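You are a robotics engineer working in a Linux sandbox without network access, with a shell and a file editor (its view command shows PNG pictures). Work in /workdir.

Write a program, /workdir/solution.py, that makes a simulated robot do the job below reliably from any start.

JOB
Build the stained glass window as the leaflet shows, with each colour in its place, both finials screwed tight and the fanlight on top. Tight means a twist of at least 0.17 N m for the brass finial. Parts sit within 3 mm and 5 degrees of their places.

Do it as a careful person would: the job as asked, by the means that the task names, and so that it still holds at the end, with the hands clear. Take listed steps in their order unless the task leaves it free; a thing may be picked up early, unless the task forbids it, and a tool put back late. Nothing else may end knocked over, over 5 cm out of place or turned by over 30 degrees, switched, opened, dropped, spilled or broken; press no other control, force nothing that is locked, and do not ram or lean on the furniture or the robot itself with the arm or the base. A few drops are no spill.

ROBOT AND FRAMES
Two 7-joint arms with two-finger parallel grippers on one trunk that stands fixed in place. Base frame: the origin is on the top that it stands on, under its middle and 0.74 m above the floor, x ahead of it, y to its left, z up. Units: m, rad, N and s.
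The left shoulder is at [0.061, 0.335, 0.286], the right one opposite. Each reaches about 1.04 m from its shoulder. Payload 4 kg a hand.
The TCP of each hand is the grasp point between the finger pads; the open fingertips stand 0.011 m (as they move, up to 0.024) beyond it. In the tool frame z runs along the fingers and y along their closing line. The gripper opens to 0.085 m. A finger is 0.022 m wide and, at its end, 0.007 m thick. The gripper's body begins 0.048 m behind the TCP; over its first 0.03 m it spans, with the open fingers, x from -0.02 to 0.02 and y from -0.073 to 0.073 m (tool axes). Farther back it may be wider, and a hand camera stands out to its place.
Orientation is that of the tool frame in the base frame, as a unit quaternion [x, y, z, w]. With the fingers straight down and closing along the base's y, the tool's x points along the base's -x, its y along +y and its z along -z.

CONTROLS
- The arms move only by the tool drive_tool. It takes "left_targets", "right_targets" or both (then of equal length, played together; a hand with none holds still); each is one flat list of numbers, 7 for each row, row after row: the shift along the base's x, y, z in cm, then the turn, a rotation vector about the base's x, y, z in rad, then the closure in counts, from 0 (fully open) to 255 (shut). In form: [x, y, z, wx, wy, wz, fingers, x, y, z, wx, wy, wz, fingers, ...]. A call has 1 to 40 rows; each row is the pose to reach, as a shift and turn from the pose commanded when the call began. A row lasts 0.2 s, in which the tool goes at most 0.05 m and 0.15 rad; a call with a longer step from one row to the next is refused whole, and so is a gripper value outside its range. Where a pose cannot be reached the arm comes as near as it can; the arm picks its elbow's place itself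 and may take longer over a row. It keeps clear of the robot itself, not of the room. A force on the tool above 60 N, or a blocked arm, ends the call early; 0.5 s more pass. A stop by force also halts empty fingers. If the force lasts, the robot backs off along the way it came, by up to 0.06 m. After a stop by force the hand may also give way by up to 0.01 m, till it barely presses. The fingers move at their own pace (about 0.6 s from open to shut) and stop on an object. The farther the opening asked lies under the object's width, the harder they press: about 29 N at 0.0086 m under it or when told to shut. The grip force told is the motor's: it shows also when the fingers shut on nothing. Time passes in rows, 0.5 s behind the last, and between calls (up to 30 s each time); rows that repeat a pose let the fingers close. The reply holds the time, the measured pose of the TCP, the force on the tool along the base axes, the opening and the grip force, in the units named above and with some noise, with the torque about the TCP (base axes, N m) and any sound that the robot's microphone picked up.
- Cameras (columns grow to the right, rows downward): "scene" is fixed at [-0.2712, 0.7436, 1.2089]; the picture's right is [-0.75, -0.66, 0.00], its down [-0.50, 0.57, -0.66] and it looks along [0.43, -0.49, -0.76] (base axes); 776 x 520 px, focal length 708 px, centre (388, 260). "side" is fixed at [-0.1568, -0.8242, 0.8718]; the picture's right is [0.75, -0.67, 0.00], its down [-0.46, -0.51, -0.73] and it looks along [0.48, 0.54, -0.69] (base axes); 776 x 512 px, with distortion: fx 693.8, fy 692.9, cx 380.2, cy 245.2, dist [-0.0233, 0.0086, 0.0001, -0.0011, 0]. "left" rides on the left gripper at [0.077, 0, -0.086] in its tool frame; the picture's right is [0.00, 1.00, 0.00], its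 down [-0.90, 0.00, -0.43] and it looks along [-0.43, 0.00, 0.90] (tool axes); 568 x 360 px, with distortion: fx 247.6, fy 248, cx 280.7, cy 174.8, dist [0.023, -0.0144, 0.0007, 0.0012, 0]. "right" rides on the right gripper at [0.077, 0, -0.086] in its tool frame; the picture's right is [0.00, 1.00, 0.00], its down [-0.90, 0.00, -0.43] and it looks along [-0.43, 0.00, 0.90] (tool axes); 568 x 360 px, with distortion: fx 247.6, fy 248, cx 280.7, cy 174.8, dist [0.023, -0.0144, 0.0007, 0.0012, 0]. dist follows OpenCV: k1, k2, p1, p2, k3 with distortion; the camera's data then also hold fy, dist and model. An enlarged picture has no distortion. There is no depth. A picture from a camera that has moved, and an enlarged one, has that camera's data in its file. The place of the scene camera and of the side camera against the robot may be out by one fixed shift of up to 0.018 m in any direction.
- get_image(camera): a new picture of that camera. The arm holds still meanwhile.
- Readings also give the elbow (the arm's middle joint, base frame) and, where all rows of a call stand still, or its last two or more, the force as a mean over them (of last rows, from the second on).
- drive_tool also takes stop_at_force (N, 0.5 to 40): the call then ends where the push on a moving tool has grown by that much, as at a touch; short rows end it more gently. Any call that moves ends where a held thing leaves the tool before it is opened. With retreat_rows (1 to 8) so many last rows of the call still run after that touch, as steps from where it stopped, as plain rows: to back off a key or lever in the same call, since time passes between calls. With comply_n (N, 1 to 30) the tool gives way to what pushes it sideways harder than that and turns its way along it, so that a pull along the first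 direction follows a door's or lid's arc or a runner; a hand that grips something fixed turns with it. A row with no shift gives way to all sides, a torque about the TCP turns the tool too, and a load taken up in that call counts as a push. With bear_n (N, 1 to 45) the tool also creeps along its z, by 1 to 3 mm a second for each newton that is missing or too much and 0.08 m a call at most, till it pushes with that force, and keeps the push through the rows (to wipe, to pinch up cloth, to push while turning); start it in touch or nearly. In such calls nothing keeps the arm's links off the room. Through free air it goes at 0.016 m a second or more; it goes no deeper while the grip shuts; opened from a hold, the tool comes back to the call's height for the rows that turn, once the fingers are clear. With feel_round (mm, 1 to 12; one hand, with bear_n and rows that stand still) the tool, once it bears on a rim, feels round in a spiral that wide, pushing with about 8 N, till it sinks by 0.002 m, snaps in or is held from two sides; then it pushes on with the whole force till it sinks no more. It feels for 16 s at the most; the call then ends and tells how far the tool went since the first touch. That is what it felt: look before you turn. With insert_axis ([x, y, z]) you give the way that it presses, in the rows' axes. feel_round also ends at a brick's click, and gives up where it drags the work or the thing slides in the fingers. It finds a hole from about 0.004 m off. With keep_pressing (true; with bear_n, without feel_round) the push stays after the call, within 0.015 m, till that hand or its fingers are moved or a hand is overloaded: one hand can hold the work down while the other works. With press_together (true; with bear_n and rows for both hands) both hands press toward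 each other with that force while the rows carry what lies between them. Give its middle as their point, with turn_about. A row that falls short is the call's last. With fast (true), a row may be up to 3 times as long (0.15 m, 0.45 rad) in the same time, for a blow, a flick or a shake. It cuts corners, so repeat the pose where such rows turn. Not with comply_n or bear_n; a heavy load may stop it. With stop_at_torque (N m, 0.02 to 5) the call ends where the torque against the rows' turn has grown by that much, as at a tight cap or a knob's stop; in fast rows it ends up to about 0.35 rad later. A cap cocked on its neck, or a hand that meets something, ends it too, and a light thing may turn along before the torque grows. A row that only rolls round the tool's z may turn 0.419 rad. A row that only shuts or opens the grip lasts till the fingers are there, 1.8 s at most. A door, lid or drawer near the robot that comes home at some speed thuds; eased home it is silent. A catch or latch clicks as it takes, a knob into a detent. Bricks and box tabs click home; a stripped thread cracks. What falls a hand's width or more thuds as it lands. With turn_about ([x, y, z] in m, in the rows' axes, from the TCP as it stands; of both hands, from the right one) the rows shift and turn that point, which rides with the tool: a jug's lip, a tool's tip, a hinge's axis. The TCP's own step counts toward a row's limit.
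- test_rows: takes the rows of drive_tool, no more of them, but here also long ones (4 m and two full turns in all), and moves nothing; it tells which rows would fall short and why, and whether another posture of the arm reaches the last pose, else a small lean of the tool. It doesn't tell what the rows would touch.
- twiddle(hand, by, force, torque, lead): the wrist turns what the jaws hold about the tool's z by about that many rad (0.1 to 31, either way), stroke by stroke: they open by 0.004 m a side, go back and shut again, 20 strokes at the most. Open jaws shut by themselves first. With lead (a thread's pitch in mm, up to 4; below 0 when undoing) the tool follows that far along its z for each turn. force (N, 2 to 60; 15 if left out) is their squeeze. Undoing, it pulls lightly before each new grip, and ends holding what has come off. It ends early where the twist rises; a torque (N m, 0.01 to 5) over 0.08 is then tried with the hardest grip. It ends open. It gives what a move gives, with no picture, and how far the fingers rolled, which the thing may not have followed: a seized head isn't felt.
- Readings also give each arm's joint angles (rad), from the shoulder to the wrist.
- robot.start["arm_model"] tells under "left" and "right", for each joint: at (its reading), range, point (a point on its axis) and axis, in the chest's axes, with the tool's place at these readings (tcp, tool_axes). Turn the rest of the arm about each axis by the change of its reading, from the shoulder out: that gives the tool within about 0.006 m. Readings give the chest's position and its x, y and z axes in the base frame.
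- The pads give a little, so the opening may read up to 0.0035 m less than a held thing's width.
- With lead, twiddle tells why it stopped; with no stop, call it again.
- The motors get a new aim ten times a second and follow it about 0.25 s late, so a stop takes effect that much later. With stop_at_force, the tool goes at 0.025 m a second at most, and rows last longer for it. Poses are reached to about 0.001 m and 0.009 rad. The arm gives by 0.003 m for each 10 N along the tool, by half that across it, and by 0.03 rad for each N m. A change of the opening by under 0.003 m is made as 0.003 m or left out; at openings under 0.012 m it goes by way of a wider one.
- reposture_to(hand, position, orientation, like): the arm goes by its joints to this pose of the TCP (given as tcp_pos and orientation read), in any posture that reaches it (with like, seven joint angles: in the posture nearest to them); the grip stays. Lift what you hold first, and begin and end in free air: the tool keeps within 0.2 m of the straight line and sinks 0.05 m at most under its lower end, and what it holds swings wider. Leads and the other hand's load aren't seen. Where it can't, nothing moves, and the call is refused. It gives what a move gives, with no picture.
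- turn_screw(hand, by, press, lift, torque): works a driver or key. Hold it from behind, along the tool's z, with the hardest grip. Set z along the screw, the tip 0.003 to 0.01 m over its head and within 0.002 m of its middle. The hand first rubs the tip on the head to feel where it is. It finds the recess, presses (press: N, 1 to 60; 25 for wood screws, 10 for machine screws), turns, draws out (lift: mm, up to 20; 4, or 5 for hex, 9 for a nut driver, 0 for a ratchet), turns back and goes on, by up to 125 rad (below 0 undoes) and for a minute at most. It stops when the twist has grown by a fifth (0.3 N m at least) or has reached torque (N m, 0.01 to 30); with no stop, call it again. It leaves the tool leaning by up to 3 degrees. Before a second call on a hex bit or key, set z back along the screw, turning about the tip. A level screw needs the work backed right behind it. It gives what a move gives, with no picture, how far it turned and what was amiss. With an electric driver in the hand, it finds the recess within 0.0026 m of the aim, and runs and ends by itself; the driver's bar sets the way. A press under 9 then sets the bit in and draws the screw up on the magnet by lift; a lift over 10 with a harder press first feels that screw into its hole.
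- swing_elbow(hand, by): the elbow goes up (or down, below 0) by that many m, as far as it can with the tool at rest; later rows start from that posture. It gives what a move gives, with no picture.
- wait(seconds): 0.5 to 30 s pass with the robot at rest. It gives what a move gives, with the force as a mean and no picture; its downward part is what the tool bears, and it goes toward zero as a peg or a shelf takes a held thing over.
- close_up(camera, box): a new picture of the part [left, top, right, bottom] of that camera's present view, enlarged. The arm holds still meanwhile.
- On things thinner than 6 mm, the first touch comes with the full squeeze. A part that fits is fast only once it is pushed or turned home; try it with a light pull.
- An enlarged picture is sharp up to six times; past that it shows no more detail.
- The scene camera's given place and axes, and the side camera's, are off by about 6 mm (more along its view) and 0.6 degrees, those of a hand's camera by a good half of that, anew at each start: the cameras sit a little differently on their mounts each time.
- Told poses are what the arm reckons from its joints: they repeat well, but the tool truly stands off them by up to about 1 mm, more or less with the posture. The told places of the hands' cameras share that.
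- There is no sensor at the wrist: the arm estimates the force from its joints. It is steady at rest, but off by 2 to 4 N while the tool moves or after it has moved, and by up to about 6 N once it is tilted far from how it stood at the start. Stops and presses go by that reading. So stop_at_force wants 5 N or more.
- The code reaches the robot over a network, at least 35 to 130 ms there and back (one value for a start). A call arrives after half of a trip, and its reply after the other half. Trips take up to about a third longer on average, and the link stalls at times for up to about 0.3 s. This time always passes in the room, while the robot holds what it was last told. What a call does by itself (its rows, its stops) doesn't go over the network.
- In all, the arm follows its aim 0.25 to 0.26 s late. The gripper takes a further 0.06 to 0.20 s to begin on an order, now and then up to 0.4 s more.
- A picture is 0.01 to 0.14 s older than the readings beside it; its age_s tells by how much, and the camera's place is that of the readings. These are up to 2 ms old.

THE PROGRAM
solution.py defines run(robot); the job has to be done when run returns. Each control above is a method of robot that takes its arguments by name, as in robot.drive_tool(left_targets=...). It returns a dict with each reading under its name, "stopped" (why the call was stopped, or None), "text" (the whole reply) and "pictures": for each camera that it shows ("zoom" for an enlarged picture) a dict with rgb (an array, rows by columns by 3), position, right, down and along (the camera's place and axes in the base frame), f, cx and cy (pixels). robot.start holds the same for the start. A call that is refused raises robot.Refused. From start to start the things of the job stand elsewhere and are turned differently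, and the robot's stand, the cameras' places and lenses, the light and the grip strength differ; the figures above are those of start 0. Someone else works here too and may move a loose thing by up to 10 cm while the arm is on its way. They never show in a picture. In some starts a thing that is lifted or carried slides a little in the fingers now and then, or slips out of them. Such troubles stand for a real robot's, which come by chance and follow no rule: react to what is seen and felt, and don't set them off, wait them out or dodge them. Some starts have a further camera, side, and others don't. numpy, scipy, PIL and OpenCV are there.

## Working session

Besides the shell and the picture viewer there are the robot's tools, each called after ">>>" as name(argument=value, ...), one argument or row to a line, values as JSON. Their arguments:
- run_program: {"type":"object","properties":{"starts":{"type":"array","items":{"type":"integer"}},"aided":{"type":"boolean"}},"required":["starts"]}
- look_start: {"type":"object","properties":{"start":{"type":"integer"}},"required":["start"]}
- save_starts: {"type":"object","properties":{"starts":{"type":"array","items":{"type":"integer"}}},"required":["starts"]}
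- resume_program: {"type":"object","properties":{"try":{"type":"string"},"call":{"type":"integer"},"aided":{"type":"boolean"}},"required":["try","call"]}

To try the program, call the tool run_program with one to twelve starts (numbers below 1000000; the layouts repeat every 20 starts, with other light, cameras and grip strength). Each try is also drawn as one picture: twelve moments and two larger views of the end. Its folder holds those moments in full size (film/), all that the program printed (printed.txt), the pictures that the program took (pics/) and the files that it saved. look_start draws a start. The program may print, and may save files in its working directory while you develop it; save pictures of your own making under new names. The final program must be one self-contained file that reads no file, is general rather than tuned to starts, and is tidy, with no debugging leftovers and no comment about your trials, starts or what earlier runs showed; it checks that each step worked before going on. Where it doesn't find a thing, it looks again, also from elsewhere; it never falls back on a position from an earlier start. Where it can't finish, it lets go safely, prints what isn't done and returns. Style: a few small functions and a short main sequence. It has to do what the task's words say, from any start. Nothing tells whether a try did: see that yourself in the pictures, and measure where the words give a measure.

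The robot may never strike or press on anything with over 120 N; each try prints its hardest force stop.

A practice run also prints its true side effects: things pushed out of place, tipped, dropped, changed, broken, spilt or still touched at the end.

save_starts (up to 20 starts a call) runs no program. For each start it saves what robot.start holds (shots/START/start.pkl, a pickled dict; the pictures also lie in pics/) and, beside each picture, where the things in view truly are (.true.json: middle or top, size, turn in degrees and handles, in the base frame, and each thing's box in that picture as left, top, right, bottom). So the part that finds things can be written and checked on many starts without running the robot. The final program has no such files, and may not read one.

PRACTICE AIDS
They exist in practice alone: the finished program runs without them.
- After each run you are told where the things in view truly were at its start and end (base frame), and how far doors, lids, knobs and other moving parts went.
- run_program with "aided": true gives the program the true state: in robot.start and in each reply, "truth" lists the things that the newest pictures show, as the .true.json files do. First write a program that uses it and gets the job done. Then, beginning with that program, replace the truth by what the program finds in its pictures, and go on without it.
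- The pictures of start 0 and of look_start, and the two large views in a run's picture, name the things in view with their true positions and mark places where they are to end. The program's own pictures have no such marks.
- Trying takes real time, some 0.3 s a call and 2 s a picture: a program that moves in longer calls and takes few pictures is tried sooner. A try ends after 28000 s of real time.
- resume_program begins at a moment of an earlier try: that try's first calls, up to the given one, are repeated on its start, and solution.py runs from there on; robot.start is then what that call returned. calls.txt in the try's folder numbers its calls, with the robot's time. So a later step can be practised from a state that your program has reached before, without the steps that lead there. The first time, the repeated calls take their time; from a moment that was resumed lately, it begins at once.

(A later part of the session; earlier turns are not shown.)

```bash
cd /workdir && cat src/3_search.py src/4_arm.py
```

```text
# ---------------------------------------------------------------- finding parts

CELL, GRID_LOW, GRID_SIZE = 4.0, np.array([70.0, -640.0, -2.0]), np.array([168, 300, 58])
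LYING = {"bar": [turn(x=90), turn(y=90)], "pane": [turn(y=90)], "fanlight": [turn(y=90)],
         "rail": [turn(y=90)], "finial": [turn(x=90)]}
# Hues are the logarithms of red over green and of green over blue, less those of the table top.
HUES = {"red": (0.95, -0.1), "yellow": (0.15, 0.45), "green": (-0.45, 0.3), "blue": (0.05, -0.9),
        "wood": (0.35, 0.0), "holder": (-0.27, -0.28), "shade": (0.03, 0.04)}


def colours(view):
    """Per pixel, against the table top: by how much it is darker, and its hue."""
    spots = np.mgrid[150:560:15, -540:440:15, 0:1].reshape(3, -1).T
    spots = view.project(spots[view.shows(spots)])[0]
    logs = np.log(view.rgb + np.float32(4))
    hues = logs[..., :2] - logs[..., 1:]
    return np.percentile(sample(logs[..., 2], spots), 60) - logs[..., 2], hues - np.percentile(sample(hues, spots), 80, axis=0)


def tones(view):
    """Per pixel: whether it is as dark as a part, whether it is brass, and how much it counts."""
    darkness, hues = colours(view)
    dark = np.clip((darkness - 0.5) / 0.25, 0, 1)
    shadow = dark * ((norm(hues - HUES["holder"], axis=2) < 0.25) | (norm(hues - HUES["shade"], axis=2) < 0.11))
    dark = cv2.dilate(dark - shadow, np.ones((3, 3)))
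    brass = np.clip(np.minimum(hues[..., 1] - 0.1, hues[..., 1] - hues[..., 0]) / 0.14, 0, 1)
    return np.uint8(np.dstack([dark, brass, np.maximum(1 - 0.6 * shadow, dark)]) * 255) * (1 - view.masked[..., None])


def level_of(view, image, level):
    """An image of a view, laid on one level of the grid."""
    cells = shift(*GRID_LOW) @ [[0, CELL, 0], [CELL, 0, 0], [0, 0, CELL * level], [0, 0, 1]]
    return np.float32(cv2.warpPerspective(image, view.lens @ inv(view.pose)[:3] @ cells, tuple(GRID_SIZE[1::-1]),
                                          flags=cv2.INTER_LINEAR | cv2.WARP_INVERSE_MAP))


def filling(votes):
    """From summed tones, how surely cells are filled by something dark, and by brass."""
    dark, brass, counted = np.moveaxis(votes, -1, 0) / 255
    return np.exp(0.5 * (dark - counted)) * np.clip(dark / 3, 0, 1) ** 2, (brass / np.maximum(counted, 3)) ** 2


class Space:
    """Cells over the table, each with how well several views agree that a part fills it."""

    def __init__(self, views):
        self.views, self.random = views, np.random.default_rng(0)
        images = [tones(view) for view in views]
        ground = sum(level_of(view, image, 0.5) for view, image in zip(views, images))
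        bright = ground[..., 0] < 0.4 * ground[..., 2]
        xs, ys = (np.flatnonzero(bright.mean(1 - k) > 0.3)[[0, -1]] * CELL + GRID_LOW[k] for k in (0, 1))
        self.table = box(xs, ys, (0,))
        images = [image * view.draw([self.table])[..., None] for view, image in zip(views, images)]
        levels = (sum(level_of(view, image, level) for view, image in zip(views, images)) for level in range(GRID_SIZE[2]))
        self.cells = np.argwhere(np.dstack([np.maximum(*filling(votes)) > 0.1 for votes in levels])[1:-1, 1:-1, 1:-1]) + 1
        self.points = self.cells * CELL + GRID_LOW
        self.pixels = [np.int16(np.rint(view.project(self.points)[0].clip(-9, 9999))) for view in views]
        self.votes = np.array([sample(image, pixels) for image, pixels in zip(images, self.pixels)])

    def explain(self, part):
        """Takes back the votes of the pixels that a known part accounts for."""
        for view, votes, pixels in zip(self.views, self.votes, self.pixels):
            votes[sample(cv2.dilate(view.draw(part.solids()), np.ones((5, 5))), pixels) > 0] = 0

    def candidates(self, kind, count):
        """Parts of a kind at the different places where they fill the cells best."""
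        field = np.zeros(GRID_SIZE, np.float32)
        field[tuple(self.cells.T)] = filling(self.votes.sum(0, dtype=np.float32))[kind == "finial"]
        for _ in range(count):
            if (field > 0.3).any():
                part = Part(kind, self.search(kind, field))
                field[tuple(self.cells[part.shape.distance(carry(inv(part.pose), self.points)) < 4].T)] = 0
                yield part

    def search(self, kind, field):
        """The pose in which a part that lies low enough to rest on something fills a field best."""
        shape, random, loose, count = SHAPES[kind], self.random, kind in LYING, 8000
        points = random.uniform(shape.corners.min(0) - 10, shape.corners.max(0) + 10, (count, 3))
        distance = shape.distance(points)
        body, shell = points[distance < -1][:80] - shape.middle, points[(distance > 5) & (distance < 10)][:80] - shape.middle
        rests = Rotation.from_matrix([pose[:3, :3] for pose in [np.eye(4)] + LYING.get(kind, [])])
        turns = Rotation.from_rotvec(random.normal(0, 0.6, (count, 3)) * (random.random((count, 1)) < 0.3 * loose)) \
            * Rotation.from_euler("z", random.uniform(0, 2 * np.pi, count)) * rests[random.integers(len(rests), size=count)]
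        middles = random.choice(np.argwhere(field > 0.3), count) * CELL + GRID_LOW - turns.apply(random.choice(body, count))
        for spread in (12, 9, 6, 4, 3, 2, 1.5, 1, 0):
            if not loose:
                middles[:, 2] = shape.middle[2]
            spots = np.float32(np.r_[body, shell] / CELL) @ np.float32(turns.inv().as_matrix())
            spots += (middles - GRID_LOW)[:, None] / CELL + 0.5
            index = np.int16(spots).clip(0, np.int16(GRID_SIZE - 1))
            filled = field[index[..., 0], index[..., 1], index[..., 2]]
            scores = filled[:, :len(body)].mean(1) - 0.8 * filled[:, len(body):].mean(1)
            scores -= np.clip((index[:, :len(body), 2].min(1) * CELL - 42) / 100, 0, 0.3)
            best = np.repeat(np.argsort(-scores)[:15 + int(12 * spread)], 12)
            noise = random.normal(0, spread / 2, (len(best), 6)) * (np.arange(len(best)) % 12 > 0)[:, None]
            middles = middles[best] + noise[:, :3]
            turns = Rotation.from_rotvec(noise[:, 3:] * (loose, loose, 1) / shape.radius) * turns[best]
        return pose_of(middles[0], turns[0]) @ shift(*-shape.middle)


def about_middle(part, turns):
    return [part.pose @ shift(*part.shape.middle) @ change @ shift(*-part.shape.middle) for change in turns]


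def twins(part, step=90):
    """The poses in which a part is just as it is now; those of a round one in steps of so many degrees."""
    flips = (0, 90, 180, 270) if part.kind == "pane" else (0,)
    spins = range(0, 360, step if part.kind == "finial" else 180)
    return about_middle(part, [turn(x=flip) @ turn(z=spin) for flip in flips for spin in spins])


def straighten(part):
    """Of its twin poses, gives a part the most upright one that has its x axis level and ahead, above the table."""
    pose = max(twins(part, 5), key=lambda pose: pose[2, 2] - abs(pose[2, 0]) + 0.3 * pose[0, 0] * (pose[2, 2] > 0.7))
    if part.kind == "fanlight" and part.bearer is None and pose[2, 2] > 0.9:      # it stands on its straight edge
        pose = pose @ shift(z=FOOT) @ turn(x=-np.degrees(np.arctan2(pose[2, 1], pose[2, 2]))) @ shift(z=-FOOT)
    part.put(shift(z=max(-Part(part.kind, pose).bottom, 0)) @ pose, part.bearer)


def guesses(part):
    """Poses of a part that look much alike from afar."""
    if part.kind == "finial":
        lying = [turn(z=yaw) @ turn(x=90) for yaw in range(0, 360, 30)]
        return [part.pose] + [shift(*part.middle) @ pose @ shift(*-part.shape.middle) for pose in [np.eye(4)] + lying]
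    if part.kind == "rail":
        level = np.degrees(np.arctan2(part.pose[2, 0], part.pose[2, 2]))
        return about_middle(part, [turn(y=level + roll) for roll in (0, 30, -30, 90, -90)])
    if part.kind == "bar":
        poses = about_middle(part, [turn(x=end) @ turn(z=roll) for end in (0, 180) for roll in (0, 45, 90)])
        return [pose for pose in poses if pose[2, 2] > -0.7]
    return [part.pose @ turn(y=lean) for lean in ((0, 8, -8) if part.kind == "fanlight" else (0,))]


def best_fit(part, poses, views, others, slack, rounds=1, **options):
    """Fits a part from each of several poses and keeps the best outcome; returns how well it agrees."""
    results = []
    for _ in range(rounds):
        for pose in poses:
            part.put(pose, part.bearer)
            results.append((fit(part, views, others, slack, **options) + min(part.bottom + 2, 0) / 30, part.pose))
        results.sort(key=lambda result: -result[0])
        poses = [pose for _, pose in results[:3]]
    part.put(poses[0], part.bearer)
    return results[0][0]


def slid_along(part, views, others):
    """The pose in which a part agrees best with the views when it is shifted along itself."""
    length, masks = np.eye(3)[np.ptp(part.shape.corners, axis=0).argmax()], [view.hidden(part, others) for view in views]
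    slid = [part.pose @ shift(*way * length) for way in np.arange(-0.6, 0.6, 2 / part.shape.radius) * part.shape.radius]
    return max([part.pose] + slid, key=lambda pose: agreement(Part(part.kind, pose), views, masks))


def grooves(pose, views, masks):
    """From -1 to 1, how well the views show dark lines where a bar in this pose has its grooves."""
    dark = []
    for (view, hidden), face in itertools.product(zip(views, masks), (pose, pose @ turn(z=180))):
        left, middle, right = (view.project(carry(face, [(x, 9, z) for z in range(40, 170, 4)]))[0] for x in (-6.3, 0, 6.3))
        shown = (sample(hidden, middle) == 0) & (norm(left - right, axis=1) > 6) & (carry(inv(face), view.pose[:3, 3])[1] > 9)
        red = view.rgb[..., 0]
        dark += list((sample(red, middle) < 0.88 * np.minimum(sample(red, left), sample(red, right)))[shown])
    return (2 * sum(dark) - len(dark)) / (len(dark) + 20)


def identify(part, views, others):
    """Settles how a loose part lies, from a rough pose; returns how well that agrees with the views."""
    views = [view for view in views if view.shows(carry(part.pose, part.shape.edges)).mean() > 0.3]
    slack, quality = (5, 5, 5, 10, 10, 0.01 if part.kind == "finial" else 10), 0.0
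    for _ in range(3 * (len(views) > 1)):
        before = quality
        straighten(part)
        poses = [shift(z=max(-Part(part.kind, pose).bottom, 0)) @ pose for pose in guesses(part)]
        poses += [shift(z=-drop) @ part.pose for drop in (8, 16) if part.bearer]
        quality = best_fit(part, poses, views, others, slack, rounds=1 + (part.kind == "finial"))
        if quality > 0.3:
            best_fit(part, [shift(z=z) @ slid for slid in [slid_along(part, views, others)] for z in (0, 5, -5)], views, others, slack)
            quality = best_fit(part, [slid_along(part, views, others)], views, others, slack, reach=3)
        if not max(0.3, before + 0.02) < quality < 0.75:
            break
    if part.kind == "bar":
        masks = [view.hidden(part, others) for view in views]
        part.put(max(about_middle(part, (turn(), turn(z=90))), key=lambda pose: grooves(pose, views, masks)), part.bearer)
    straighten(part)
    return quality + 0.15 * (part.kind == "finial")      # the gleam of brass blots out some of its outline


def rests(part, others):
    """Whether a part is low enough to lie on the table or in a holder, or else touches something."""
    return part.bottom < 35 or any(separation(part, other) < 3 for other in others)


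def overlap(part, other):
    return (other.shape.distance(carry(inv(other.pose) @ part.pose, part.shape.edges)) < 1).mean() > 0.15


def find_parts(views, known, wanted):
    """Finds so many loose parts of each kind as are wanted, the clearest first."""
    space, found = Space(views), []
    for part in known:
        space.explain(part)
    for needed in (0.7, 0.6, 0.55, 0.5):
        for kind in ("bar", "rail", "fanlight", "pane", "finial"):
            missing = wanted[kind] - sum(part.kind == kind for part in found)
            rated = [(identify(part, views, known + found), part) for part in space.candidates(kind, missing and missing + 2)]
            for quality, part in sorted(rated, key=lambda entry: -entry[0]):
                if missing and quality > needed and rests(part, known) and not any(overlap(part, other) for other in known + found):
                    missing -= 1
                    found.append(part)
                    space.explain(part)
    for part in found:
        identify(part, views, known + found)
    return found


def glass_colour(pane, views, others):
    """The colour of a pane, from the views in which its face shows."""
    face = carry(pane.pose, np.mgrid[0:1, -13:14:2, 18:40:2].reshape(3, -1).T)
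    votes = np.zeros(len(HUES))
    for view in views:
        eye = view.pose[:3, 3]
        facing = abs(np.cos(np.radians(angle(pane.middle - eye, pane.pose[:3, 0]))))
        if facing > 0.25 and view.shows(face).any():
            nearer = [part for part in others if part.kind in LYING and norm(part.middle - eye) < norm(pane.middle - eye) - 10]
            pixels = view.project(face)[0]
            hues = sample(colours(view)[1], pixels)[sample(view.hidden(pane, nearer), pixels) == 0]
            votes += facing * np.bincount(norm(hues[:, None] - list(HUES.values()), axis=2).argmin(1), minlength=len(HUES))
    return list(HUES)[votes[:4].argmax()] if votes[:4].max() > 5 else None


# ---------------------------------------------------------------- arms

WRIST = (0, 0, -310)      # in the tool frame


class Mishap(Exception):
    """Something isn't as expected, and the table has to be looked over anew."""


def hand_pose(position, yaw, pitch=0.0):
    """Fingers down, then leaned away from the camera by pitch; at yaw 0 the camera is on the robot's side."""
    return shift(*position) @ turn(z=yaw) @ turn(y=180 - pitch)


def fingertip(width):
    """How far the fingertips stand beyond the TCP at an opening."""
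    return 24 - 13 * (width / 85) ** 2


def fingers(width, margin=0.0):
    """The moving solids of a gripper in its tool frame."""
    inner, tip, solids = width / 2, fingertip(width), []
    for side in (-1, 1):
        def cut(z, x, near, far):
            return box(x + margin, (side * (near - margin / 3), side * (far + margin)), (z,))
        solids += [np.vstack([cut(tip + margin / 3, 11, inner, inner + 7), cut(tip - 40, 11, inner, inner + 15)]),
                   np.vstack([cut(tip - 40, 11, inner, inner + 15), cut(tip - 54, 19.5, inner, inner + 22),
                              cut(-60, 19.5, inner / 3, 55 + inner / 3), cut(-78, 19.5, 0, 65 + inner / 5)])]
    return solids


@functools.cache
def hand_shape(width):
    """A gripper at an opening, with its camera and the wrist behind it."""
    camera = np.vstack([carry(shift(77, 0, -86) @ turn(y=-25.5), box(22, 22, (-26, 3))), box((30, 40), 15, (-135, -120))])
    return Shape(*fingers(width), box(20, 36, (-78, -48)), lathe((39, -78), (39, -140)),
                 lathe((48, -140), (60, -370)), camera, spacing=6)


def hand_at(pose, width):
    return Part("hand", pose, shape=hand_shape(round(width)))


class Arm:
    def __init__(self, robot, name):
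        self.robot, self.name, self.side = robot, name, 1 if name == "left" else -1
        self.shoulder = np.array([61.0, 335.0 * self.side, 286.0])
        self.camera_error, self.closure, self.held = np.eye(4), 0, None
        self.read(robot.start)
        self.aim = self.pose

    def read(self, reply):
        position, orientation = (reply[f"{self.name}_{key}"] for key in ("tcp_pos", "orientation"))
        self.pose = pose_of(1000 * np.array(position), Rotation.from_quat(orientation))
        self.width, self.joints = 1000 * reply[self.name + "_grip_width"], reply[self.name + "_joint angles"]
        self.elbow = 1000 * np.array(reply[self.name + "_elbow"])
        return reply

    def rows(self, poses):
        steps = [gap(self.aim, pose) for pose in poses]
        return {self.name + "_targets": [float(n) for way, spin in steps for n in (*way / 10, *spin, self.closure)]}

    def posture(self, pose):
        """For a pose: how far the wrist is from the shoulder, its bearing, and how far the hand is wound on."""
        wrist = carry(pose, WRIST) - self.shoulder
        bearing = np.degrees(np.arctan2(wrist[1], wrist[0]))
        return norm(wrist), bearing, (np.degrees(np.arctan2(-pose[0, 1], pose[1, 1])) - bearing) % 360

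    def may_reach(self, pose):
        """Whether a pose is in reach with the elbow up, and not so far across that the arm must dodge the trunk."""
        distance, bearing, winding = self.posture(pose)
        return 240 < distance < 740 and 5 < winding < 350 and bearing * self.side > -70

    def way(self, start, goal, height, upright=False):
        """Up to a height, across and down, with the hand turning the way round that the wrist allows."""
        first, last = (shift(z=max(height - pose[2, 3], 0)) @ pose for pose in (start, goal))
        yaw = sum(self.posture(last)[1:]) - sum(self.posture(first)[1:])
        half = Rotation.from_euler("z", yaw / 2, degrees=True)
        way, spin = gap(turned(first, half), turned(last, half.inv()))
        middle = shift(*way / 2) @ turned(first, Rotation.from_rotvec(spin / 2) * half)
        if upright:
            middle = turned(middle, Rotation.align_vectors([(0, 0, -1)], [middle[:3, 2]])[0])
        return [first, *[middle] * int(upright or abs(yaw) > 150), last, goal]

    def reaches(self, *path):
        for stride in (1, 1.5, 2.2, 3.3, 5, 8):
            poses = [pose for a, b in zip((self.aim, *path), path) for pose in between(a, b, 40 * stride, 0.13 * stride)]
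            if len(poses) <= 40:
                break
        try:
            return "every row is in reach" in self.robot.test_rows(**self.rows(poses))["text"]
        except self.robot.Refused:
            return False

    def move(self, goal, **options):
        """Goes straight to a pose; tells whether something stopped it on the way."""
        poses = between(self.aim, goal, 40, 0.13)
        reply = self.read(self.robot.drive_tool(**self.rows(poses), **options))
        short = bool(reply["stopped"] or "out of reach" in reply["text"])
        self.aim = self.pose if short else goal
        if self.held and self.width < 2:
            raise Mishap(f"the {self.held} slipped out of the fingers")
        return short

    def touch(self, goal, force=7):
        """Goes gently toward a pose; tells whether it met something."""
        return self.move(goal, stop_at_force=force)

    def follow(self, *path):
        for pose in path:
            way, spin = gap(self.aim, pose)
            if (norm(way) > 0.2 or norm(spin) > 0.002) and self.move(pose) and self.touch(pose, 10):
                raise Mishap(f"the {self.name} arm was held up on its way")

    def open(self, width):
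        """Sets the opening; 0 grips."""
        self.closure = max(round(255 - 3 * width), 0)
        self.read(self.robot.drive_tool(**self.rows([self.aim])))

    def twiddle(self, by, torque):
        """Screws in what is between the fingers; returns why it stopped."""
        reply = self.read(self.robot.twiddle(hand=self.name, by=by, force=15, torque=torque, lead=1.0))
        self.aim = self.pose
        return reply["stopped"] or ""

    def park(self):
        """Rises and stands aside with the elbow up, over the table if laden; tells whether it got there."""
        rest = hand_pose((400, 300 * self.side, 450) if self.held else (300, 620 * self.side, 430), 180)
        for via in (self.aim[:2, 3], (480, 200 * self.side), (480, 420 * self.side)):
            if norm(gap(self.pose, rest)[0]) > 10:
                self.move(shift(*via - self.aim[:2, 3], max(rest[2, 3] - self.aim[2, 3], 0)) @ self.aim)
                with contextlib.suppress(self.robot.Refused):
                    reply = self.read(self.robot.reposture_to(
                        hand=self.name, position=(rest[:3, 3] / 1000).tolist(), like=[-0.6, 0.2, 0.0, 1.25, 0.0, 1.7, 0.8],
                        orientation=Rotation.from_matrix(rest[:3, :3]).as_quat().tolist()))
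                    self.aim = self.pose if reply["stopped"] else rest
        return norm(gap(self.pose, rest)[0]) <= 10

    def raise_elbow(self):
        """Brings the elbow back over the line from shoulder to wrist, where the forearm is clear of everything."""
        normal = np.cross(self.elbow - self.shoulder, carry(self.pose, WRIST) - self.shoulder)
        if abs(normal[2]) > 0.4 * norm(normal):
            with contextlib.suppress(self.robot.Refused):
                self.read(self.robot.swing_elbow(hand=self.name, by=0.3))

    def unwind(self):
        """Starts from a fresh posture where the upper arm's joints have drifted round."""
        if abs(self.joints[0]) > 2 or abs(self.joints[2]) > 1.5:
            self.park()

    def look(self):
        return View(self.robot.get_image(camera=self.name)["pictures"][self.name], self)
```

```bash
cd /workdir && cat src/5_bench.py src/6_plan.py
```

```text
# ---------------------------------------------------------------- the table

PATTERN = (("red", "blue", "blue", "red"), ("yellow", "green", "green", "yellow"), ("blue", "red", "red", "blue"))
ROBOT = Shape(lathe((65, 0), (65, 700)), *[lathe(*rings, y=y) + (60, 0, 0) for y in (-335, 335)
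                                           for rings in (((50, 0), (50, 200)), ((75, 200), (75, 360)))], spacing=12)
HOLDERS = {"bar": Shape(box(14, 14, (0, 22)), spacing=8), "pane": Shape(box(8, 40, (0, 18)), spacing=8),
           "fanlight": Shape(box(8, 70, (0, 16)), spacing=8)}


def places(frame):
    """The parts of the finished window, in the leaflet's order."""
    spots = [("bar", PITCH * k, 6, None) for k in (-1, 0, 1)]
    spots += [("pane", PITCH * (k - 1.5), SILL_TOP + 50 * row, colour)
              for row, panes in enumerate(PATTERN) for k, colour in enumerate(panes)]
    spots += [("rail", 0, POST_TOP, None), *[("finial", POST_Y * s, RAIL_TOP, None) for s in (-1, 1)],
              ("fanlight", 0, RAIL_TOP, None)]
    return [Part(kind, shift(0, y, z), frame, colour) for kind, y, z, colour in spots]


class Bench:
    """What is known of the table: the frame, the parts built in, the loose ones and the things around."""

    def __init__(self, robot):
        self.arms = [Arm(robot, name) for name in ("left", "right")]
        self.frame, self.leaflet = Part("frame", np.eye(4)), None
        self.open_places, self.built, self.loose, self.tried = places(self.frame), [], [], []
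        self.fixtures = [Part("robot", np.eye(4), shape=ROBOT), Part("slab", np.eye(4), self.frame)]

    def other(self, arm):
        return self.arms[arm is self.arms[0]]

    def in_sight(self, arm):
        """What may spoil an outline in an arm's pictures."""
        other = self.other(arm)
        return list(filter(None, [self.frame, self.leaflet, *self.built, *self.loose, other.held and hand_at(other.pose, other.width)]))

    def clear(self, arm, bodies, margin, apart_from=None):
        """Whether the bodies all keep a margin from the table and the things on it."""
        things = [thing for thing in self.in_sight(arm) + self.fixtures if thing is not apart_from]
        return all(body.bottom > min(margin, 0.5) and all(separation(body, thing) > margin for thing in things) for body in bodies)

    def accept(self, place):
        """Notes that a place is filled."""
        self.loose = [part for part in self.loose if part is not self.tried[-1].part]
        self.open_places.remove(place)
        self.built.append(place)
        self.tried.clear()

    def use(self, arm):
        """Makes an arm ready, and gets the other one out of the way unless it holds something out."""
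        if not self.other(arm).held:
            self.other(arm).park()
        arm.unwind()

    def routes(self, arm, start, goal, width, load=None):
        """The clear ways for a hand from one pose to another, the lowest first; load is a part and its pose in the hand."""
        def keeps(poses, margin):
            bodies = (body for pose in poses for body in [hand_at(pose, width)] + ([Part(load[0].kind, pose @ load[1])] if load else []))
            return self.clear(arm, bodies, margin, load and load[0])

        margins = [margin for margin in (20, 8, 3) if keeps((start, goal), margin + 2)][:2] or [-2]
        detours = (False, True) if min(-start[2, 2], -goal[2, 2]) < 0.95 else (False,)
        for margin, upright, height in itertools.product(margins, detours, [0, *np.arange(max(start[2, 3], goal[2, 3]), 470, 30)]):
            path = arm.way(start, goal, height, upright)
            if keeps([pose for a, b in zip([start] + path, path) for pose in between(a, b, 25, 0.2)], margin):
                yield path

    def go(self, arm, goal, *onward):
        """Takes a hand, with what it holds, to a pose from which it can reach onward; tells whether there is a way."""
        for path in self.routes(arm, arm.aim, goal, arm.width, arm.held and (arm.held, arm.held.local)):
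            if arm.reaches(*path, *onward):
                for pose in (pose for a, b in zip([arm.aim] + path, path) for pose in between(a, b, 200, 0.9)):
                    arm.follow(pose)
                    arm.raise_elbow()
                return True
        return False

    def travel(self, arm, goal, *onward):
        """Goes to a pose, if need be from a fresh posture."""
        arm.unwind()
        if not (self.go(arm, goal, *onward) or arm.park() and self.go(arm, goal, *onward)):
            raise Mishap(f"the {arm.name} arm has no clear way")


def sweep(arm, stray):
    """Pictures of an arm's half of the table, from places that stray from the usual ones by so many mm."""
    views, random = [], np.random.default_rng(stray)
    for k, y in enumerate(np.linspace(470 if arm.side > 0 else 570, 30, 9)):
        spot = np.array([(340, 220 if y < 230 else 150, 540)[k % 3], y * arm.side, 390]) + random.uniform(-1, 1, 3) * (stray, stray, 0)
        pose = hand_pose(spot, 180 - 90 * arm.side + random.uniform(-stray, stray) / 2, -15)
        if arm.reaches(pose):
            arm.follow(pose)
            views.append(arm.look())
    arm.park()
    return views


def calibrate(arm, frame, views):
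    """Looks at the empty frame from all round, which tells how the hand's camera really sits."""
    arm.follow(hand_pose(frame.pose[:3, 3] + (0, 100 * arm.side, 390), 180 - 90 * arm.side))
    for yaw, x, y in ((90, 100, -50), (90, -80, -50), (180, 40, 0), (270, -80, 50), (270, 100, 50)):
        arm.follow(hand_pose(frame.pose[:3, 3] + (x, y * arm.side, 290), 180 + (yaw - 180) * arm.side))
        views.append(arm.look())
    arm.park()
    own = [view for view in views if view.arm is arm]
    return [fit(frame, own, [], (5, 5, 0.1, 0.02, 0.02, 2), reach=reach, arm=arm) for reach in (9, 4)][-1]


def find_frame(bench, views):
    """Finds the frame and the leaflet anew."""
    space = Space(views)
    poses = [frame.pose @ turn(z=180 * (frame.pose[0, 0] < 0)) for _ in range(3) for frame in space.candidates("frame", 2)]
    if not poses or best_fit(bench.frame, poses, views, bench.built, (5, 5, 0.1, 0.02, 0.02, 2), reach=12) < 0.2 or \
            not bench.built and min(calibrate(arm, bench.frame, views) for arm in bench.arms) < 0.6:
        raise Mishap("the frame is not found")
    space.explain(bench.frame)
    for drawings in space.candidates("drawings", 1):
        bench.leaflet = Part("leaflet", drawings.pose)


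def sits(bench, place, views):
    """Whether the views show a part sitting in a place."""
    seen, others = Part(place.kind, place.local, bench.frame), [bench.frame, *bench.built]
    return fit(seen, views, others, (0.5, 0.5, 3, 1, 1, 0.3), reach=4) > 0.45 and norm(seen.middle - place.middle) < 3


def survey(bench, stray):
    """Looks the table over and brings up to date where the loose parts are."""
    views = [view for arm in bench.arms for view in sweep(arm, stray)]
    if not bench.leaflet or fit(bench.frame, views, bench.built, (3, 3, 0.1, 0.02, 0.02, 1)) < 0.5:
        find_frame(bench, views)
    if bench.tried and bench.open_places[0].kind != "finial" and sits(bench, bench.open_places[0], views):
        bench.accept(bench.open_places[0])
    known = [bench.frame, bench.leaflet, *bench.built]
    kept = [part for part in bench.loose if part.bearer is None and identify(part, views, known + bench.loose) > 0.6]
    wanted = Counter(place.kind for place in bench.open_places) - Counter(part.kind for part in kept)
    bench.loose = kept + find_parts(views, known + kept, wanted)
    for part in bench.loose:
        if part.kind == "pane":
            part.colour = glass_colour(part, views, bench.loose)
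        if part.kind in HOLDERS and part.pose[2, 2] > 0.98 and part.bottom > 2 and not bench.built and part not in kept:
            bench.fixtures.append(Part("holder", shift(z=-part.pose[2, 3]) @ part.pose, shape=HOLDERS[part.kind]))


# ---------------------------------------------------------------- choosing a grip

# contact: where the pads meet the part, as a tool frame in its axes; width: the part's there; opening: the fingers' beforehand
Grip = namedtuple("Grip", "contact width opening")
# hand: the pose that takes the part; held: the part's pose in that hand; goal: the pose that the part is brought to
Plan = namedtuple("Plan", "arm part grip hand held goal purpose")
HOVER = shift(z=-70)
ENTRY = {"bar": SILL_TOP, "pane": POST_TOP, "rail": 206, "finial": 204, "fanlight": 204}      # where a part meets its place


def grips(width, spots, leans, across=np.eye(4), slack=16):
    """Grips at (y, z) spots of a part, leaned about the closing line, which is the x axis of across."""
    return [Grip(shift(0, *spot) @ across @ turn(x=lean * sign) @ hand_pose((0, 0, 0), yaw), width, min(width + slack, 85))
            for lean in leans for spot in spots for sign in {1, -1 if lean else 1} for yaw in (90, 270)]


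SIDEWAYS = (90, 70, 110)
BUILDING = {"bar": grips(18, [(0, 152)], (0, 15)), "pane": grips(6, [(0, 38)], (0, 15, 30, 45, 55)),
            "rail": grips(24, [(y, 15) for y in (0, 30, -30, 60, -60)], (0,)), "finial": grips(24, [(0, 18)], (0,)),
            "fanlight": grips(6, [(y, 68) for y in (0, 25, -25)], (0, 15), slack=40)}
FALLEN = {"bar": [grip for across in (np.eye(4), turn(z=90)) for grip in grips(18, [(0, z) for z in (90, 65, 40, 125, 155)], SIDEWAYS, across)],
          "pane": grips(50, [(0, 13)], SIDEWAYS + (130, 145), turn(z=90)), "finial": grips(24, [(0, 18)], SIDEWAYS + (125, 135, 55, 150, 165)),
          "rail": [grip for a in (90, -90) for grip in grips(24, [(65, 12), (-65, 12)], (0, 20), turn(y=a))],
          "fanlight": [grip for a in (90, -90) for grip in grips(74, [(56, 37), (-56, 37)], (0, 25), turn(y=a))]}
RAISING = grips(24, [(0, 18)], (45, 35, 55))      # from these a lying finial can be stood up
LAID = {"finial": [shift(z=12) @ turn(x=-90), shift(z=12) @ turn(x=90), shift(z=25) @ turn(x=130)],
        "bar": [shift(y=-90 * way, z=9) @ turn(x=-90 * way) @ turn(z=roll) for way in (-1, 1) for roll in (0, 90)]}


def grasp(grip, depth=12.0):
    """A part's pose in a hand whose fingertips reach so far past the contact."""
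    return inv(grip.contact @ shift(z=depth - fingertip(grip.width)))


def take(part, pose, grip, tilt):
    """The hand's pose for a grip, and the part's pose in that hand; None where the fingers can't get at it.

    On the table the fingers close along a line with the given tilt, and turn the part square to it.
    """
    if part.kind == "fanlight" and part.bearer is None and pose[2, 2] > 0.97:      # the closing fingers stand it up
        pose = turned(pose, Rotation.align_vectors([(0, 0, 1)], [pose[:3, 2]])[0])
    contact, depth = pose @ grip.contact, 12.0
    if part.bearer is None:
        closing = contact[:3, 1]
        if abs(closing[2]) > 0.6 or contact[2, 2] > -0.5:
            return None
        contact = turned(contact, Rotation.align_vectors([closing * (1, 1, 0)], [closing])[0]) @ turn(x=tilt)
        room = contact[2, 3] - np.abs(contact[2, :2]) @ (11, grip.width / 2 + 10) - part.bottom - 1
        depth = min(depth, room / -contact[2, 2])
    return (contact @ shift(z=depth - fingertip(grip.width)), grasp(grip, depth)) if depth > 1 else None


def free_spots(bench, arm):
    """Places on the bare table beside the frame."""
    return [carry(bench.frame.pose, (x, y * arm.side, 0)) for x in (130, -120, 195) for y in (60, -30, 130)]


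def release_pose(bench, arm, place, grip):
    """The lowest pose over its place to which a pane can be brought; from there it slides down its grooves."""
    for rise in range(0, int(POST_TOP - 20 - place.local[2, 3]), 5):
        if bench.clear(arm, [hand_at(place.pose @ shift(z=rise) @ inv(grasp(grip)), grip.opening)], 1):
            return place.pose @ shift(z=rise)


def held_out(arm, grip, kind, meeting):
    """The pose in which one hand offers a part to the other, both leaning toward their own sides."""
    giving, taking = grip.contact[:3, 2], BUILDING[kind][0].contact[:3, 2]
    rotation = Rotation.align_vectors([(0, 0, -1), (0, -arm.side, 0)], [giving + taking, giving - taking])[0]
    return pose_of(meeting, rotation) @ shift(*-BUILDING[kind][0].contact[:3, 3])


def can_be_taken_over(bench, plan):
    """Whether the other hand can get at a part where it is held out."""
    taker, giving = bench.other(plan.arm), hand_at(plan.goal @ inv(plan.held), plan.grip.width)
    hands = ((plan.goal @ inv(grasp(grip)), grip.opening) for grip in BUILDING[plan.part.kind])
    return any(taker.may_reach(hand) and taker.may_reach(hand @ HOVER) and separation(hand_at(hand, width), giving) > 6 for hand, width in hands)


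def to_build(bench, arm, place):
    """Grips that build a part in, each with the pose that the part is brought to."""
    if place.kind != "pane":
        return [(grip, place.pose, "build") for grip in BUILDING[place.kind]]
    found = [(grip, release_pose(bench, arm, place, grip), "build") for grip in BUILDING["pane"]]
    return sorted((option for option in found if option[1] is not None), key=lambda option: option[1][2, 3])


def to_raise(bench, arm, place):
    """Grips by which a lying finial is stood up, or any other lying part is offered to the other hand."""
    if place.kind == "finial":
        return [(grip, shift(*spot) @ turn(z=yaw), "set down")
                for grip in RAISING for spot in free_spots(bench, arm) for yaw in (0, 90, 180, 270)]
    meetings = carry(bench.frame.pose, [(150, 0, 200), (150, 0, 300), (60, 0, 360)])
    return [(grip, held_out(arm, grip, place.kind, meeting), "hand over") for meeting in meetings for grip in FALLEN[place.kind]]


def to_move(bench, arm, place):
    """Grips by which a part that lies badly is laid on a free spot."""
    return [(grip, shift(*spot) @ turn(z=90 - 90 * arm.side) @ pose, "set down")
            for pose in LAID.get(place.kind, []) for grip in FALLEN[place.kind] for spot in free_spots(bench, arm)]


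def plans(bench, place, parts):
    """The ways of bringing one of the parts nearer to a place, the most direct ones first."""
    arms = sorted((arm for arm in bench.arms if not arm.held), key=lambda arm: -arm.side * sum(part.middle[1] for part in parts))
    for tilts, options, arm in itertools.product(((0,), (20, -20)), (to_build, to_raise, to_move), arms):
        for (grip, goal, purpose), part in itertools.product(options(bench, arm, place), parts):
            taken = filter(None, (take(part, pose, grip, tilt) for pose in twins(part, 30) for tilt in tilts))
            yield from sorted((Plan(arm, part, grip, hand, held, goal, purpose) for hand, held in taken), key=effort)


def effort(plan):
    """A measure of how far a plan turns the hand, and how near it takes the wrist to its stops."""
    last = plan.goal @ inv(plan.held)
    return np.degrees(norm(gap(plan.hand, last)[1])) + sum(4 * max(abs(plan.arm.posture(pose)[2] - 175) - 100, 0) for pose in (plan.hand, last))


def feasible(bench, plan):
    """Whether the hand has room and reach, both where it takes the part and where it brings it."""
    arm, part, last, width = plan.arm, plan.part, plan.goal @ inv(plan.held), plan.grip.opening
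    if not all(map(arm.may_reach, (plan.hand, plan.hand @ HOVER, last))):
        return False
    taking = [hand_at(plan.hand @ shift(z=-back), width) for back in (0, 20, 45, 70)]
    if not bench.clear(arm, taking, 1.5, part) or separation(taking[0], part) < 1:
        return False
    if plan.purpose != "build" and not (bench.clear(arm, [hand_at(last, width), hand_at(last @ HOVER, width)], 15, part)
                                        and bench.clear(arm, [Part(part.kind, shift(z=5) @ plan.goal)], 25)):
        return False
    if plan.purpose == "hand over" and not can_be_taken_over(bench, plan):
        return False
    bench.use(arm)
    lifted, over = shift(z=40) @ plan.hand, shift(z=max(ENTRY[part.kind] - plan.goal[2, 3], 0) * (plan.purpose == "build") + 30) @ last
    coming = next(bench.routes(arm, arm.aim, plan.hand @ HOVER, width), None)
    going = coming and next(bench.routes(arm, lifted, over, plan.grip.width, None if part.bearer else (part, plan.held)), None)
    return bool(going) and arm.reaches(*coming, plan.hand, lifted, *going, last, last @ shift(z=-40))


def first_plan(bench, place, parts):
    """The best feasible plan; one that comes at a part as two failed ones did is used only if there is no other."""
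    for worn in (False, True):
        for plan in plans(bench, place, parts):
            alike = [old for old in bench.tried if norm(gap(old.hand, plan.hand)[0]) < 15 and angle(old.hand[:3, 2], plan.hand[:3, 2]) < 8]
            if (len(alike) > 1) == worn and feasible(bench, plan):
                return plan
    raise Mishap(f"no {place} is found within reach")
```

```bash
cd /workdir && ./mk '{"*": dict(fool={5:("frame",30,40,5), 9:("pane",40,30,0)})}' && tail -1 solution.py && df -h /workdir | tail -1 && du -sh runs
```

```text
MODES = {"*": dict(fool={5:("frame",30,40,5), 9:("pane",40,30,0)})}
/dev/vda        252G   11G   71G  14% /
9.1G	runs
```

>>> run_program(
  starts=[41,51,53,56,59,47],
)

```text
start 41: the program ran to its end; ended at 2709 s after 2294 calls; force stops 0; side effects: none; picture: runs/027_start41/film.png
truly, at the start (base frame, m): orosi window frame middle [0.38, -0.03, 0.103], turned -90.0 degrees; grooved bar middle [0.39, 0.32, 0.102], turned -90.0 degrees; grooved bar middle [0.39, 0.26, 0.102], turned -90.0 degrees; grooved bar middle [0.39, 0.2, 0.102], turned -90.0 degrees; red pane middle [0.405, -0.47, 0.033], turned -90.0 degrees; blue pane middle [0.405, -0.55, 0.033], turned -90.0 degrees; blue pane middle [0.48, -0.55, 0.033], turned -90.0 degrees; red pane middle [0.48, -0.39, 0.033], turned -90.0 degrees; yellow pane middle [0.33, -0.39, 0.033], turned -90.0 degrees; green pane middle [0.254, -0.47, 0.033], turned -90.0 degrees; green pane middle [0.33, -0.47, 0.033], turned -90.0 degrees; yellow pane middle [0.48, -0.47, 0.033], turned -90.0 degrees; blue pane middle [0.405, -0.39, 0.033], turned -90.0 degrees; red pane middle [0.255, -0.39, 0.033], turned -90.0 degrees; red pane middle [0.33, -0.55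, 0.033], turned -90.0 degrees; blue pane middle [0.254, -0.55, 0.033], turned -90.0 degrees
truly, at the end (base frame, m): orosi window frame middle [0.38, -0.03, 0.103], turned -90.0 degrees; grooved bar middle [0.38, -0.03, 0.099], turned -90.0 degrees; grooved bar middle [0.38, 0.031, 0.099], turned -90.0 degrees; grooved bar middle [0.38, -0.091, 0.099], turned -90.0 degrees; red pane middle [0.381, -0.061, 0.155], turned -90.0 degrees; blue pane middle [0.381, -0.122, 0.155], turned -90.0 degrees; blue pane middle [0.38, 0.0, 0.055], turned -90.0 degrees; red pane middle [0.38, 0.062, 0.055], turned -90.0 degrees; yellow pane middle [0.381, -0.122, 0.105], turned -90.0 degrees; green pane middle [0.381, -0.061, 0.105], turned 90.0 degrees; green pane middle [0.381, 0.0, 0.105], turned -90.0 degrees; yellow pane middle [0.38, 0.061, 0.105], turned -90.0 degrees; blue pane middle [0.38, 0.062, 0.155], turned -90.0 degrees; red pane middle [0.381, 0.0, 0.155], turned -90.0 degrees; red pane middle [0.38, -0.122, 0.055], turned -90.0 degrees; blue pane middle [0.38, -0.061, 0.055], turned -90.0 degrees

start 51: the program ran to its end; ended at 2012 s after 1402 calls; force stops 0; side effects: none; picture: runs/027_start51/film.png
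truly, at the start (base frame, m): orosi window frame middle [0.387, 0.02, 0.103], turned -89.0 degrees; grooved bar middle [0.39, 0.37, 0.102], turned -90.0 degrees; grooved bar middle [0.39, 0.31, 0.102], turned -90.0 degrees; grooved bar middle [0.39, 0.25, 0.102], turned -90.0 degrees; red pane middle [0.405, -0.42, 0.033], turned -90.0 degrees; blue pane middle [0.405, -0.5, 0.033], turned -90.0 degrees; blue pane middle [0.48, -0.5, 0.033], turned -90.0 degrees; red pane middle [0.48, -0.34, 0.033], turned -90.0 degrees; yellow pane middle [0.33, -0.34, 0.033], turned -90.0 degrees; green pane middle [0.255, -0.42, 0.033], turned -90.0 degrees; green pane middle [0.33, -0.42, 0.033], turned -90.0 degrees; yellow pane middle [0.48, -0.42, 0.033], turned -90.0 degrees; blue pane middle [0.405, -0.34, 0.033], turned -90.0 degrees; red pane middle [0.255, -0.34, 0.033], turned -90.0 degrees; red pane middle [0.33, -0.5, 0.033], turned -90.0 degrees; blue pane middle [0.254, -0.5, 0.033], turned -90.0 degrees
truly, at the end (base frame, m): orosi window frame middle [0.387, 0.02, 0.103], turned -89.0 degrees; grooved bar middle [0.388, -0.041, 0.099], turned -89.0 degrees; grooved bar middle [0.387, 0.02, 0.099], turned -89.0 degrees; grooved bar middle [0.386, 0.081, 0.099], turned -89.0 degrees; red pane middle [0.388, -0.011, 0.155], turned -89.0 degrees; blue pane middle [0.389, -0.072, 0.155], turned -90.0 degrees; blue pane middle [0.387, 0.05, 0.055], turned -89.0 degrees; red pane middle [0.386, 0.112, 0.055], turned -89.0 degrees; yellow pane middle [0.388, -0.072, 0.105], turned -89.0 degrees; green pane middle [0.387, 0.05, 0.105], turned -89.0 degrees; green pane middle [0.387, -0.011, 0.105], turned -89.0 degrees; yellow pane middle [0.386, 0.112, 0.105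], turned -89.0 degrees; blue pane middle [0.386, 0.111, 0.155], turned -89.0 degrees; red pane middle [0.386, 0.05, 0.155], turned -89.0 degrees; red pane middle [0.388, -0.072, 0.055], turned -90.0 degrees; blue pane middle [0.388, -0.011, 0.055], turned -89.0 degrees

start 53: the program ran to its end; ended at 1743 s after 1227 calls; force stops 0; side effects: none; picture: runs/027_start53/film.png
truly, at the start (base frame, m): orosi window frame middle [0.33, 0.02, 0.103], turned -90.0 degrees; grooved bar middle [0.34, 0.37, 0.102], turned -90.0 degrees; grooved bar middle [0.34, 0.31, 0.102], turned -90.0 degrees; grooved bar middle [0.34, 0.25, 0.102], turned -90.0 degrees; red pane middle [0.355, -0.42, 0.033], turned -90.0 degrees; blue pane middle [0.355, -0.5, 0.033], turned -90.0 degrees; blue pane middle [0.43, -0.5, 0.033], turned -90.0 degrees; red pane middle [0.43, -0.34, 0.033], turned -90.0 degrees; yellow pane middle [0.28, -0.34, 0.033], turned -90.0 degrees; green pane middle [0.205, -0.42, 0.033], turned -90.0 degrees; green pane middle [0.28, -0.42, 0.033], turned -90.0 degrees; yellow pane middle [0.43, -0.42, 0.033], turned -90.0 degrees; blue pane middle [0.355, -0.34, 0.033], turned -90.0 degrees; red pane middle [0.205, -0.34, 0.033], turned -90.0 degrees; red pane middle [0.28, -0.5, 0.033], turned -90.0 degrees; blue pane middle [0.204, -0.5, 0.033], turned -90.0 degrees
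truly, at the end (base frame, m): orosi window frame middle [0.33, 0.02, 0.103], turned -90.0 degrees; grooved bar middle [0.33, 0.081, 0.099], turned -90.0 degrees; grooved bar middle [0.33, 0.02, 0.099], turned -90.0 degrees; grooved bar middle [0.33, -0.041, 0.099], turned -90.0 degrees; red pane middle [0.33, -0.011, 0.155], turned -90.0 degrees; blue pane middle [0.33, 0.05, 0.055], turned -90.0 degrees; blue pane middle [0.33, -0.011, 0.055], turned -90.0 degrees; red pane middle [0.33, 0.112, 0.055], turned -90.0 degrees; yellow pane middle [0.329, 0.112, 0.105], turned -90.0 degrees; green pane middle [0.33, 0.05, 0.105], turned -89.0 degrees; green pane middle [0.33, -0.011, 0.105], turned 90.0 degrees; yellow pane middle [0.33, -0.072, 0.105], turned -90.0 degrees; blue pane middle [0.33, -0.072, 0.155], turned -90.0 degrees; red pane middle [0.329, 0.05, 0.155], turned -7.0 degrees; red pane middle [0.329, -0.072, 0.055], turned -90.0 degrees; blue pane middle [0.329, 0.111, 0.155], turned -90.0 degrees

start 56: the program ran to its end; ended at 2053 s after 1755 calls; force stops 0; side effects: or right is still touched; picture: runs/027_start56/film.png
truly, at the start (base frame, m): orosi window frame middle [0.38, 0.02, 0.103], turned -90.0 degrees; grooved bar middle [0.39, 0.37, 0.102], turned -90.0 degrees; grooved bar middle [0.39, 0.31, 0.102], turned -90.0 degrees; grooved bar middle [0.39, 0.25, 0.102], turned -90.0 degrees; red pane middle [0.405, -0.417, 0.033], turned -89.0 degrees; blue pane middle [0.407, -0.497, 0.033], turned -89.0 degrees; blue pane middle [0.482, -0.496, 0.033], turned -89.0 degrees; red pane middle [0.478, -0.336, 0.033], turned -89.0 degrees; yellow pane middle [0.328, -0.339, 0.033], turned -89.0 degrees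; green pane middle [0.255, -0.421, 0.033], turned -89.0 degrees; green pane middle [0.33, -0.419, 0.033], turned -89.0 degrees; yellow pane middle [0.48, -0.416, 0.033], turned -89.0 degrees; blue pane middle [0.403, -0.337, 0.033], turned -89.0 degrees; red pane middle [0.253, -0.341, 0.033], turned -89.0 degrees; red pane middle [0.332, -0.499, 0.033], turned -89.0 degrees; blue pane middle [0.257, -0.501, 0.033], turned -89.0 degrees
truly, at the end (base frame, m): orosi window frame middle [0.38, 0.02, 0.103], turned -90.0 degrees; grooved bar middle [0.38, 0.02, 0.1], turned -90.0 degrees; grooved bar middle [0.381, 0.081, 0.1], turned -90.0 degrees; grooved bar middle [0.38, -0.041, 0.1], turned -91.0 degrees; red pane middle [0.38, -0.011, 0.155], turned -91.0 degrees; blue pane middle [0.38, 0.051, 0.055], turned -90.0 degrees; blue pane middle [0.38, -0.072, 0.155], turned -91.0 degrees; red pane middle [0.38, 0.112, 0.055], turned -90.0 degrees; yellow pane middle [0.381, 0.111, 0.105], turned -91.0 degrees; green pane middle [0.38, 0.05, 0.105], turned -90.0 degrees; green pane middle [0.381, -0.011, 0.105], turned -90.0 degrees; yellow pane middle [0.38, -0.072, 0.105], turned -91.0 degrees; blue pane middle [0.402, -0.335, 0.033], turned -88.0 degrees; red pane middle [0.251, -0.344, 0.033], turned -88.0 degrees; red pane middle [0.38, -0.072, 0.055], turned -90.0 degrees; blue pane middle [0.38, -0.01, 0.055], turned 90.0 degrees

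start 59: the program ran to its end; ended at 1789 s after 1234 calls; force stops 0; side effects: none; picture: runs/027_start59/film.png
truly, at the start (base frame, m): orosi window frame middle [0.38, 0.02, 0.103], turned -90.0 degrees; grooved bar middle [0.39, 0.37, 0.102], turned -90.0 degrees; grooved bar middle [0.39, 0.31, 0.102], turned -90.0 degrees; grooved bar middle [0.39, 0.25, 0.102], turned -90.0 degrees; red pane middle [0.418, -0.422, 0.033], turned -90.0 degrees; blue pane middle [0.418, -0.502, 0.033], turned -90.0 degrees; blue pane middle [0.493, -0.502, 0.033], turned -90.0 degrees; red pane middle [0.493, -0.342, 0.033], turned -90.0 degrees; yellow pane middle [0.343, -0.342, 0.033], turned -90.0 degrees; green pane middle [0.267, -0.422, 0.033], turned -90.0 degrees; green pane middle [0.343, -0.422, 0.033], turned -90.0 degrees; yellow pane middle [0.493, -0.422, 0.033], turned -90.0 degrees; blue pane middle [0.418, -0.342, 0.033], turned -90.0 degrees; red pane middle [0.267, -0.342, 0.033], turned -90.0 degrees; red pane middle [0.343, -0.502, 0.033], turned -90.0 degrees; blue pane middle [0.267, -0.502, 0.033], turned -90.0 degrees
truly, at the end (base frame, m): orosi window frame middle [0.38, 0.02, 0.103], turned -90.0 degrees; grooved bar middle [0.38, 0.081, 0.099], turned -90.0 degrees; grooved bar middle [0.38, 0.02, 0.099], turned -90.0 degrees; grooved bar middle [0.38, -0.041, 0.099], turned -90.0 degrees; red pane middle [0.379, -0.01, 0.155], turned -90.0 degrees; blue pane middle [0.379, 0.05, 0.055], turned -90.0 degrees; blue pane middle [0.38, -0.071, 0.155], turned -90.0 degrees; red pane middle [0.38, 0.112, 0.055], turned -90.0 degrees; yellow pane middle [0.38, -0.071, 0.105], turned -90.0 degrees; green pane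 middle [0.38, 0.05, 0.105], turned -90.0 degrees; green pane middle [0.38, -0.011, 0.105], turned -90.0 degrees; yellow pane middle [0.38, 0.112, 0.105], turned -90.0 degrees; blue pane middle [0.38, 0.112, 0.155], turned -90.0 degrees; red pane middle [0.38, 0.05, 0.155], turned -90.0 degrees; red pane middle [0.38, -0.072, 0.055], turned -89.0 degrees; blue pane middle [0.38, -0.01, 0.055], turned -90.0 degrees

start 47: the program ran to its end; ended at 2498 s after 2180 calls; force stops 0; side effects: none; picture: runs/027_start47/film.png
truly, at the start (base frame, m): orosi window frame middle [0.28, 0.02, 0.103], turned -90.0 degrees; grooved bar middle [0.29, 0.37, 0.102], turned -90.0 degrees; grooved bar middle [0.29, 0.31, 0.102], turned -90.0 degrees; grooved bar middle [0.29, 0.25, 0.102], turned -90.0 degrees; red pane middle [0.316, -0.423, 0.033], turned -90.0 degrees; blue pane middle [0.317, -0.503, 0.033], turned -90.0 degrees; blue pane middle [0.392, -0.502, 0.033], turned -90.0 degrees; red pane middle [0.391, -0.342, 0.033], turned -90.0 degrees; yellow pane middle [0.241, -0.343, 0.033], turned -90.0 degrees; green pane middle [0.166, -0.424, 0.033], turned -90.0 degrees; green pane middle [0.241, -0.423, 0.033], turned -90.0 degrees; yellow pane middle [0.391, -0.422, 0.033], turned -90.0 degrees; blue pane middle [0.316, -0.343, 0.033], turned -90.0 degrees; red pane middle [0.165, -0.344, 0.033], turned -90.0 degrees; red pane middle [0.242, -0.503, 0.033], turned -90.0 degrees; blue pane middle [0.167, -0.504, 0.033], turned -90.0 degrees
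truly, at the end (base frame, m): orosi window frame middle [0.28, 0.02, 0.103], turned -90.0 degrees; grooved bar middle [0.28, 0.08, 0.099], turned -90.0 degrees; grooved bar middle [0.28, 0.02, 0.099], turned -90.0 degrees; grooved bar middle [0.28, -0.041, 0.099], turned -90.0 degrees; red pane middle [0.28, -0.011, 0.155], turned -90.0 degrees; blue pane middle [0.28, 0.05, 0.055], turned -90.0 degrees; blue pane middle [0.28, -0.011, 0.055], turned -90.0 degrees; red pane middle [0.281, 0.111, 0.055], turned -90.0 degrees; yellow pane middle [0.28, 0.111, 0.105], turned -90.0 degrees; green pane middle [0.28, 0.05, 0.105], turned -90.0 degrees; green pane middle [0.28, -0.011, 0.105], turned -90.0 degrees; yellow pane middle [0.28, -0.072, 0.105], turned -90.0 degrees; blue pane middle [0.28, -0.071, 0.155], turned -90.0 degrees; red pane middle [0.281, 0.05, 0.155], turned -90.0 degrees; red pane middle [0.28, -0.072, 0.055], turned -90.0 degrees; blue pane middle [0.281, 0.11, 0.155], turned -90.0 degrees
```

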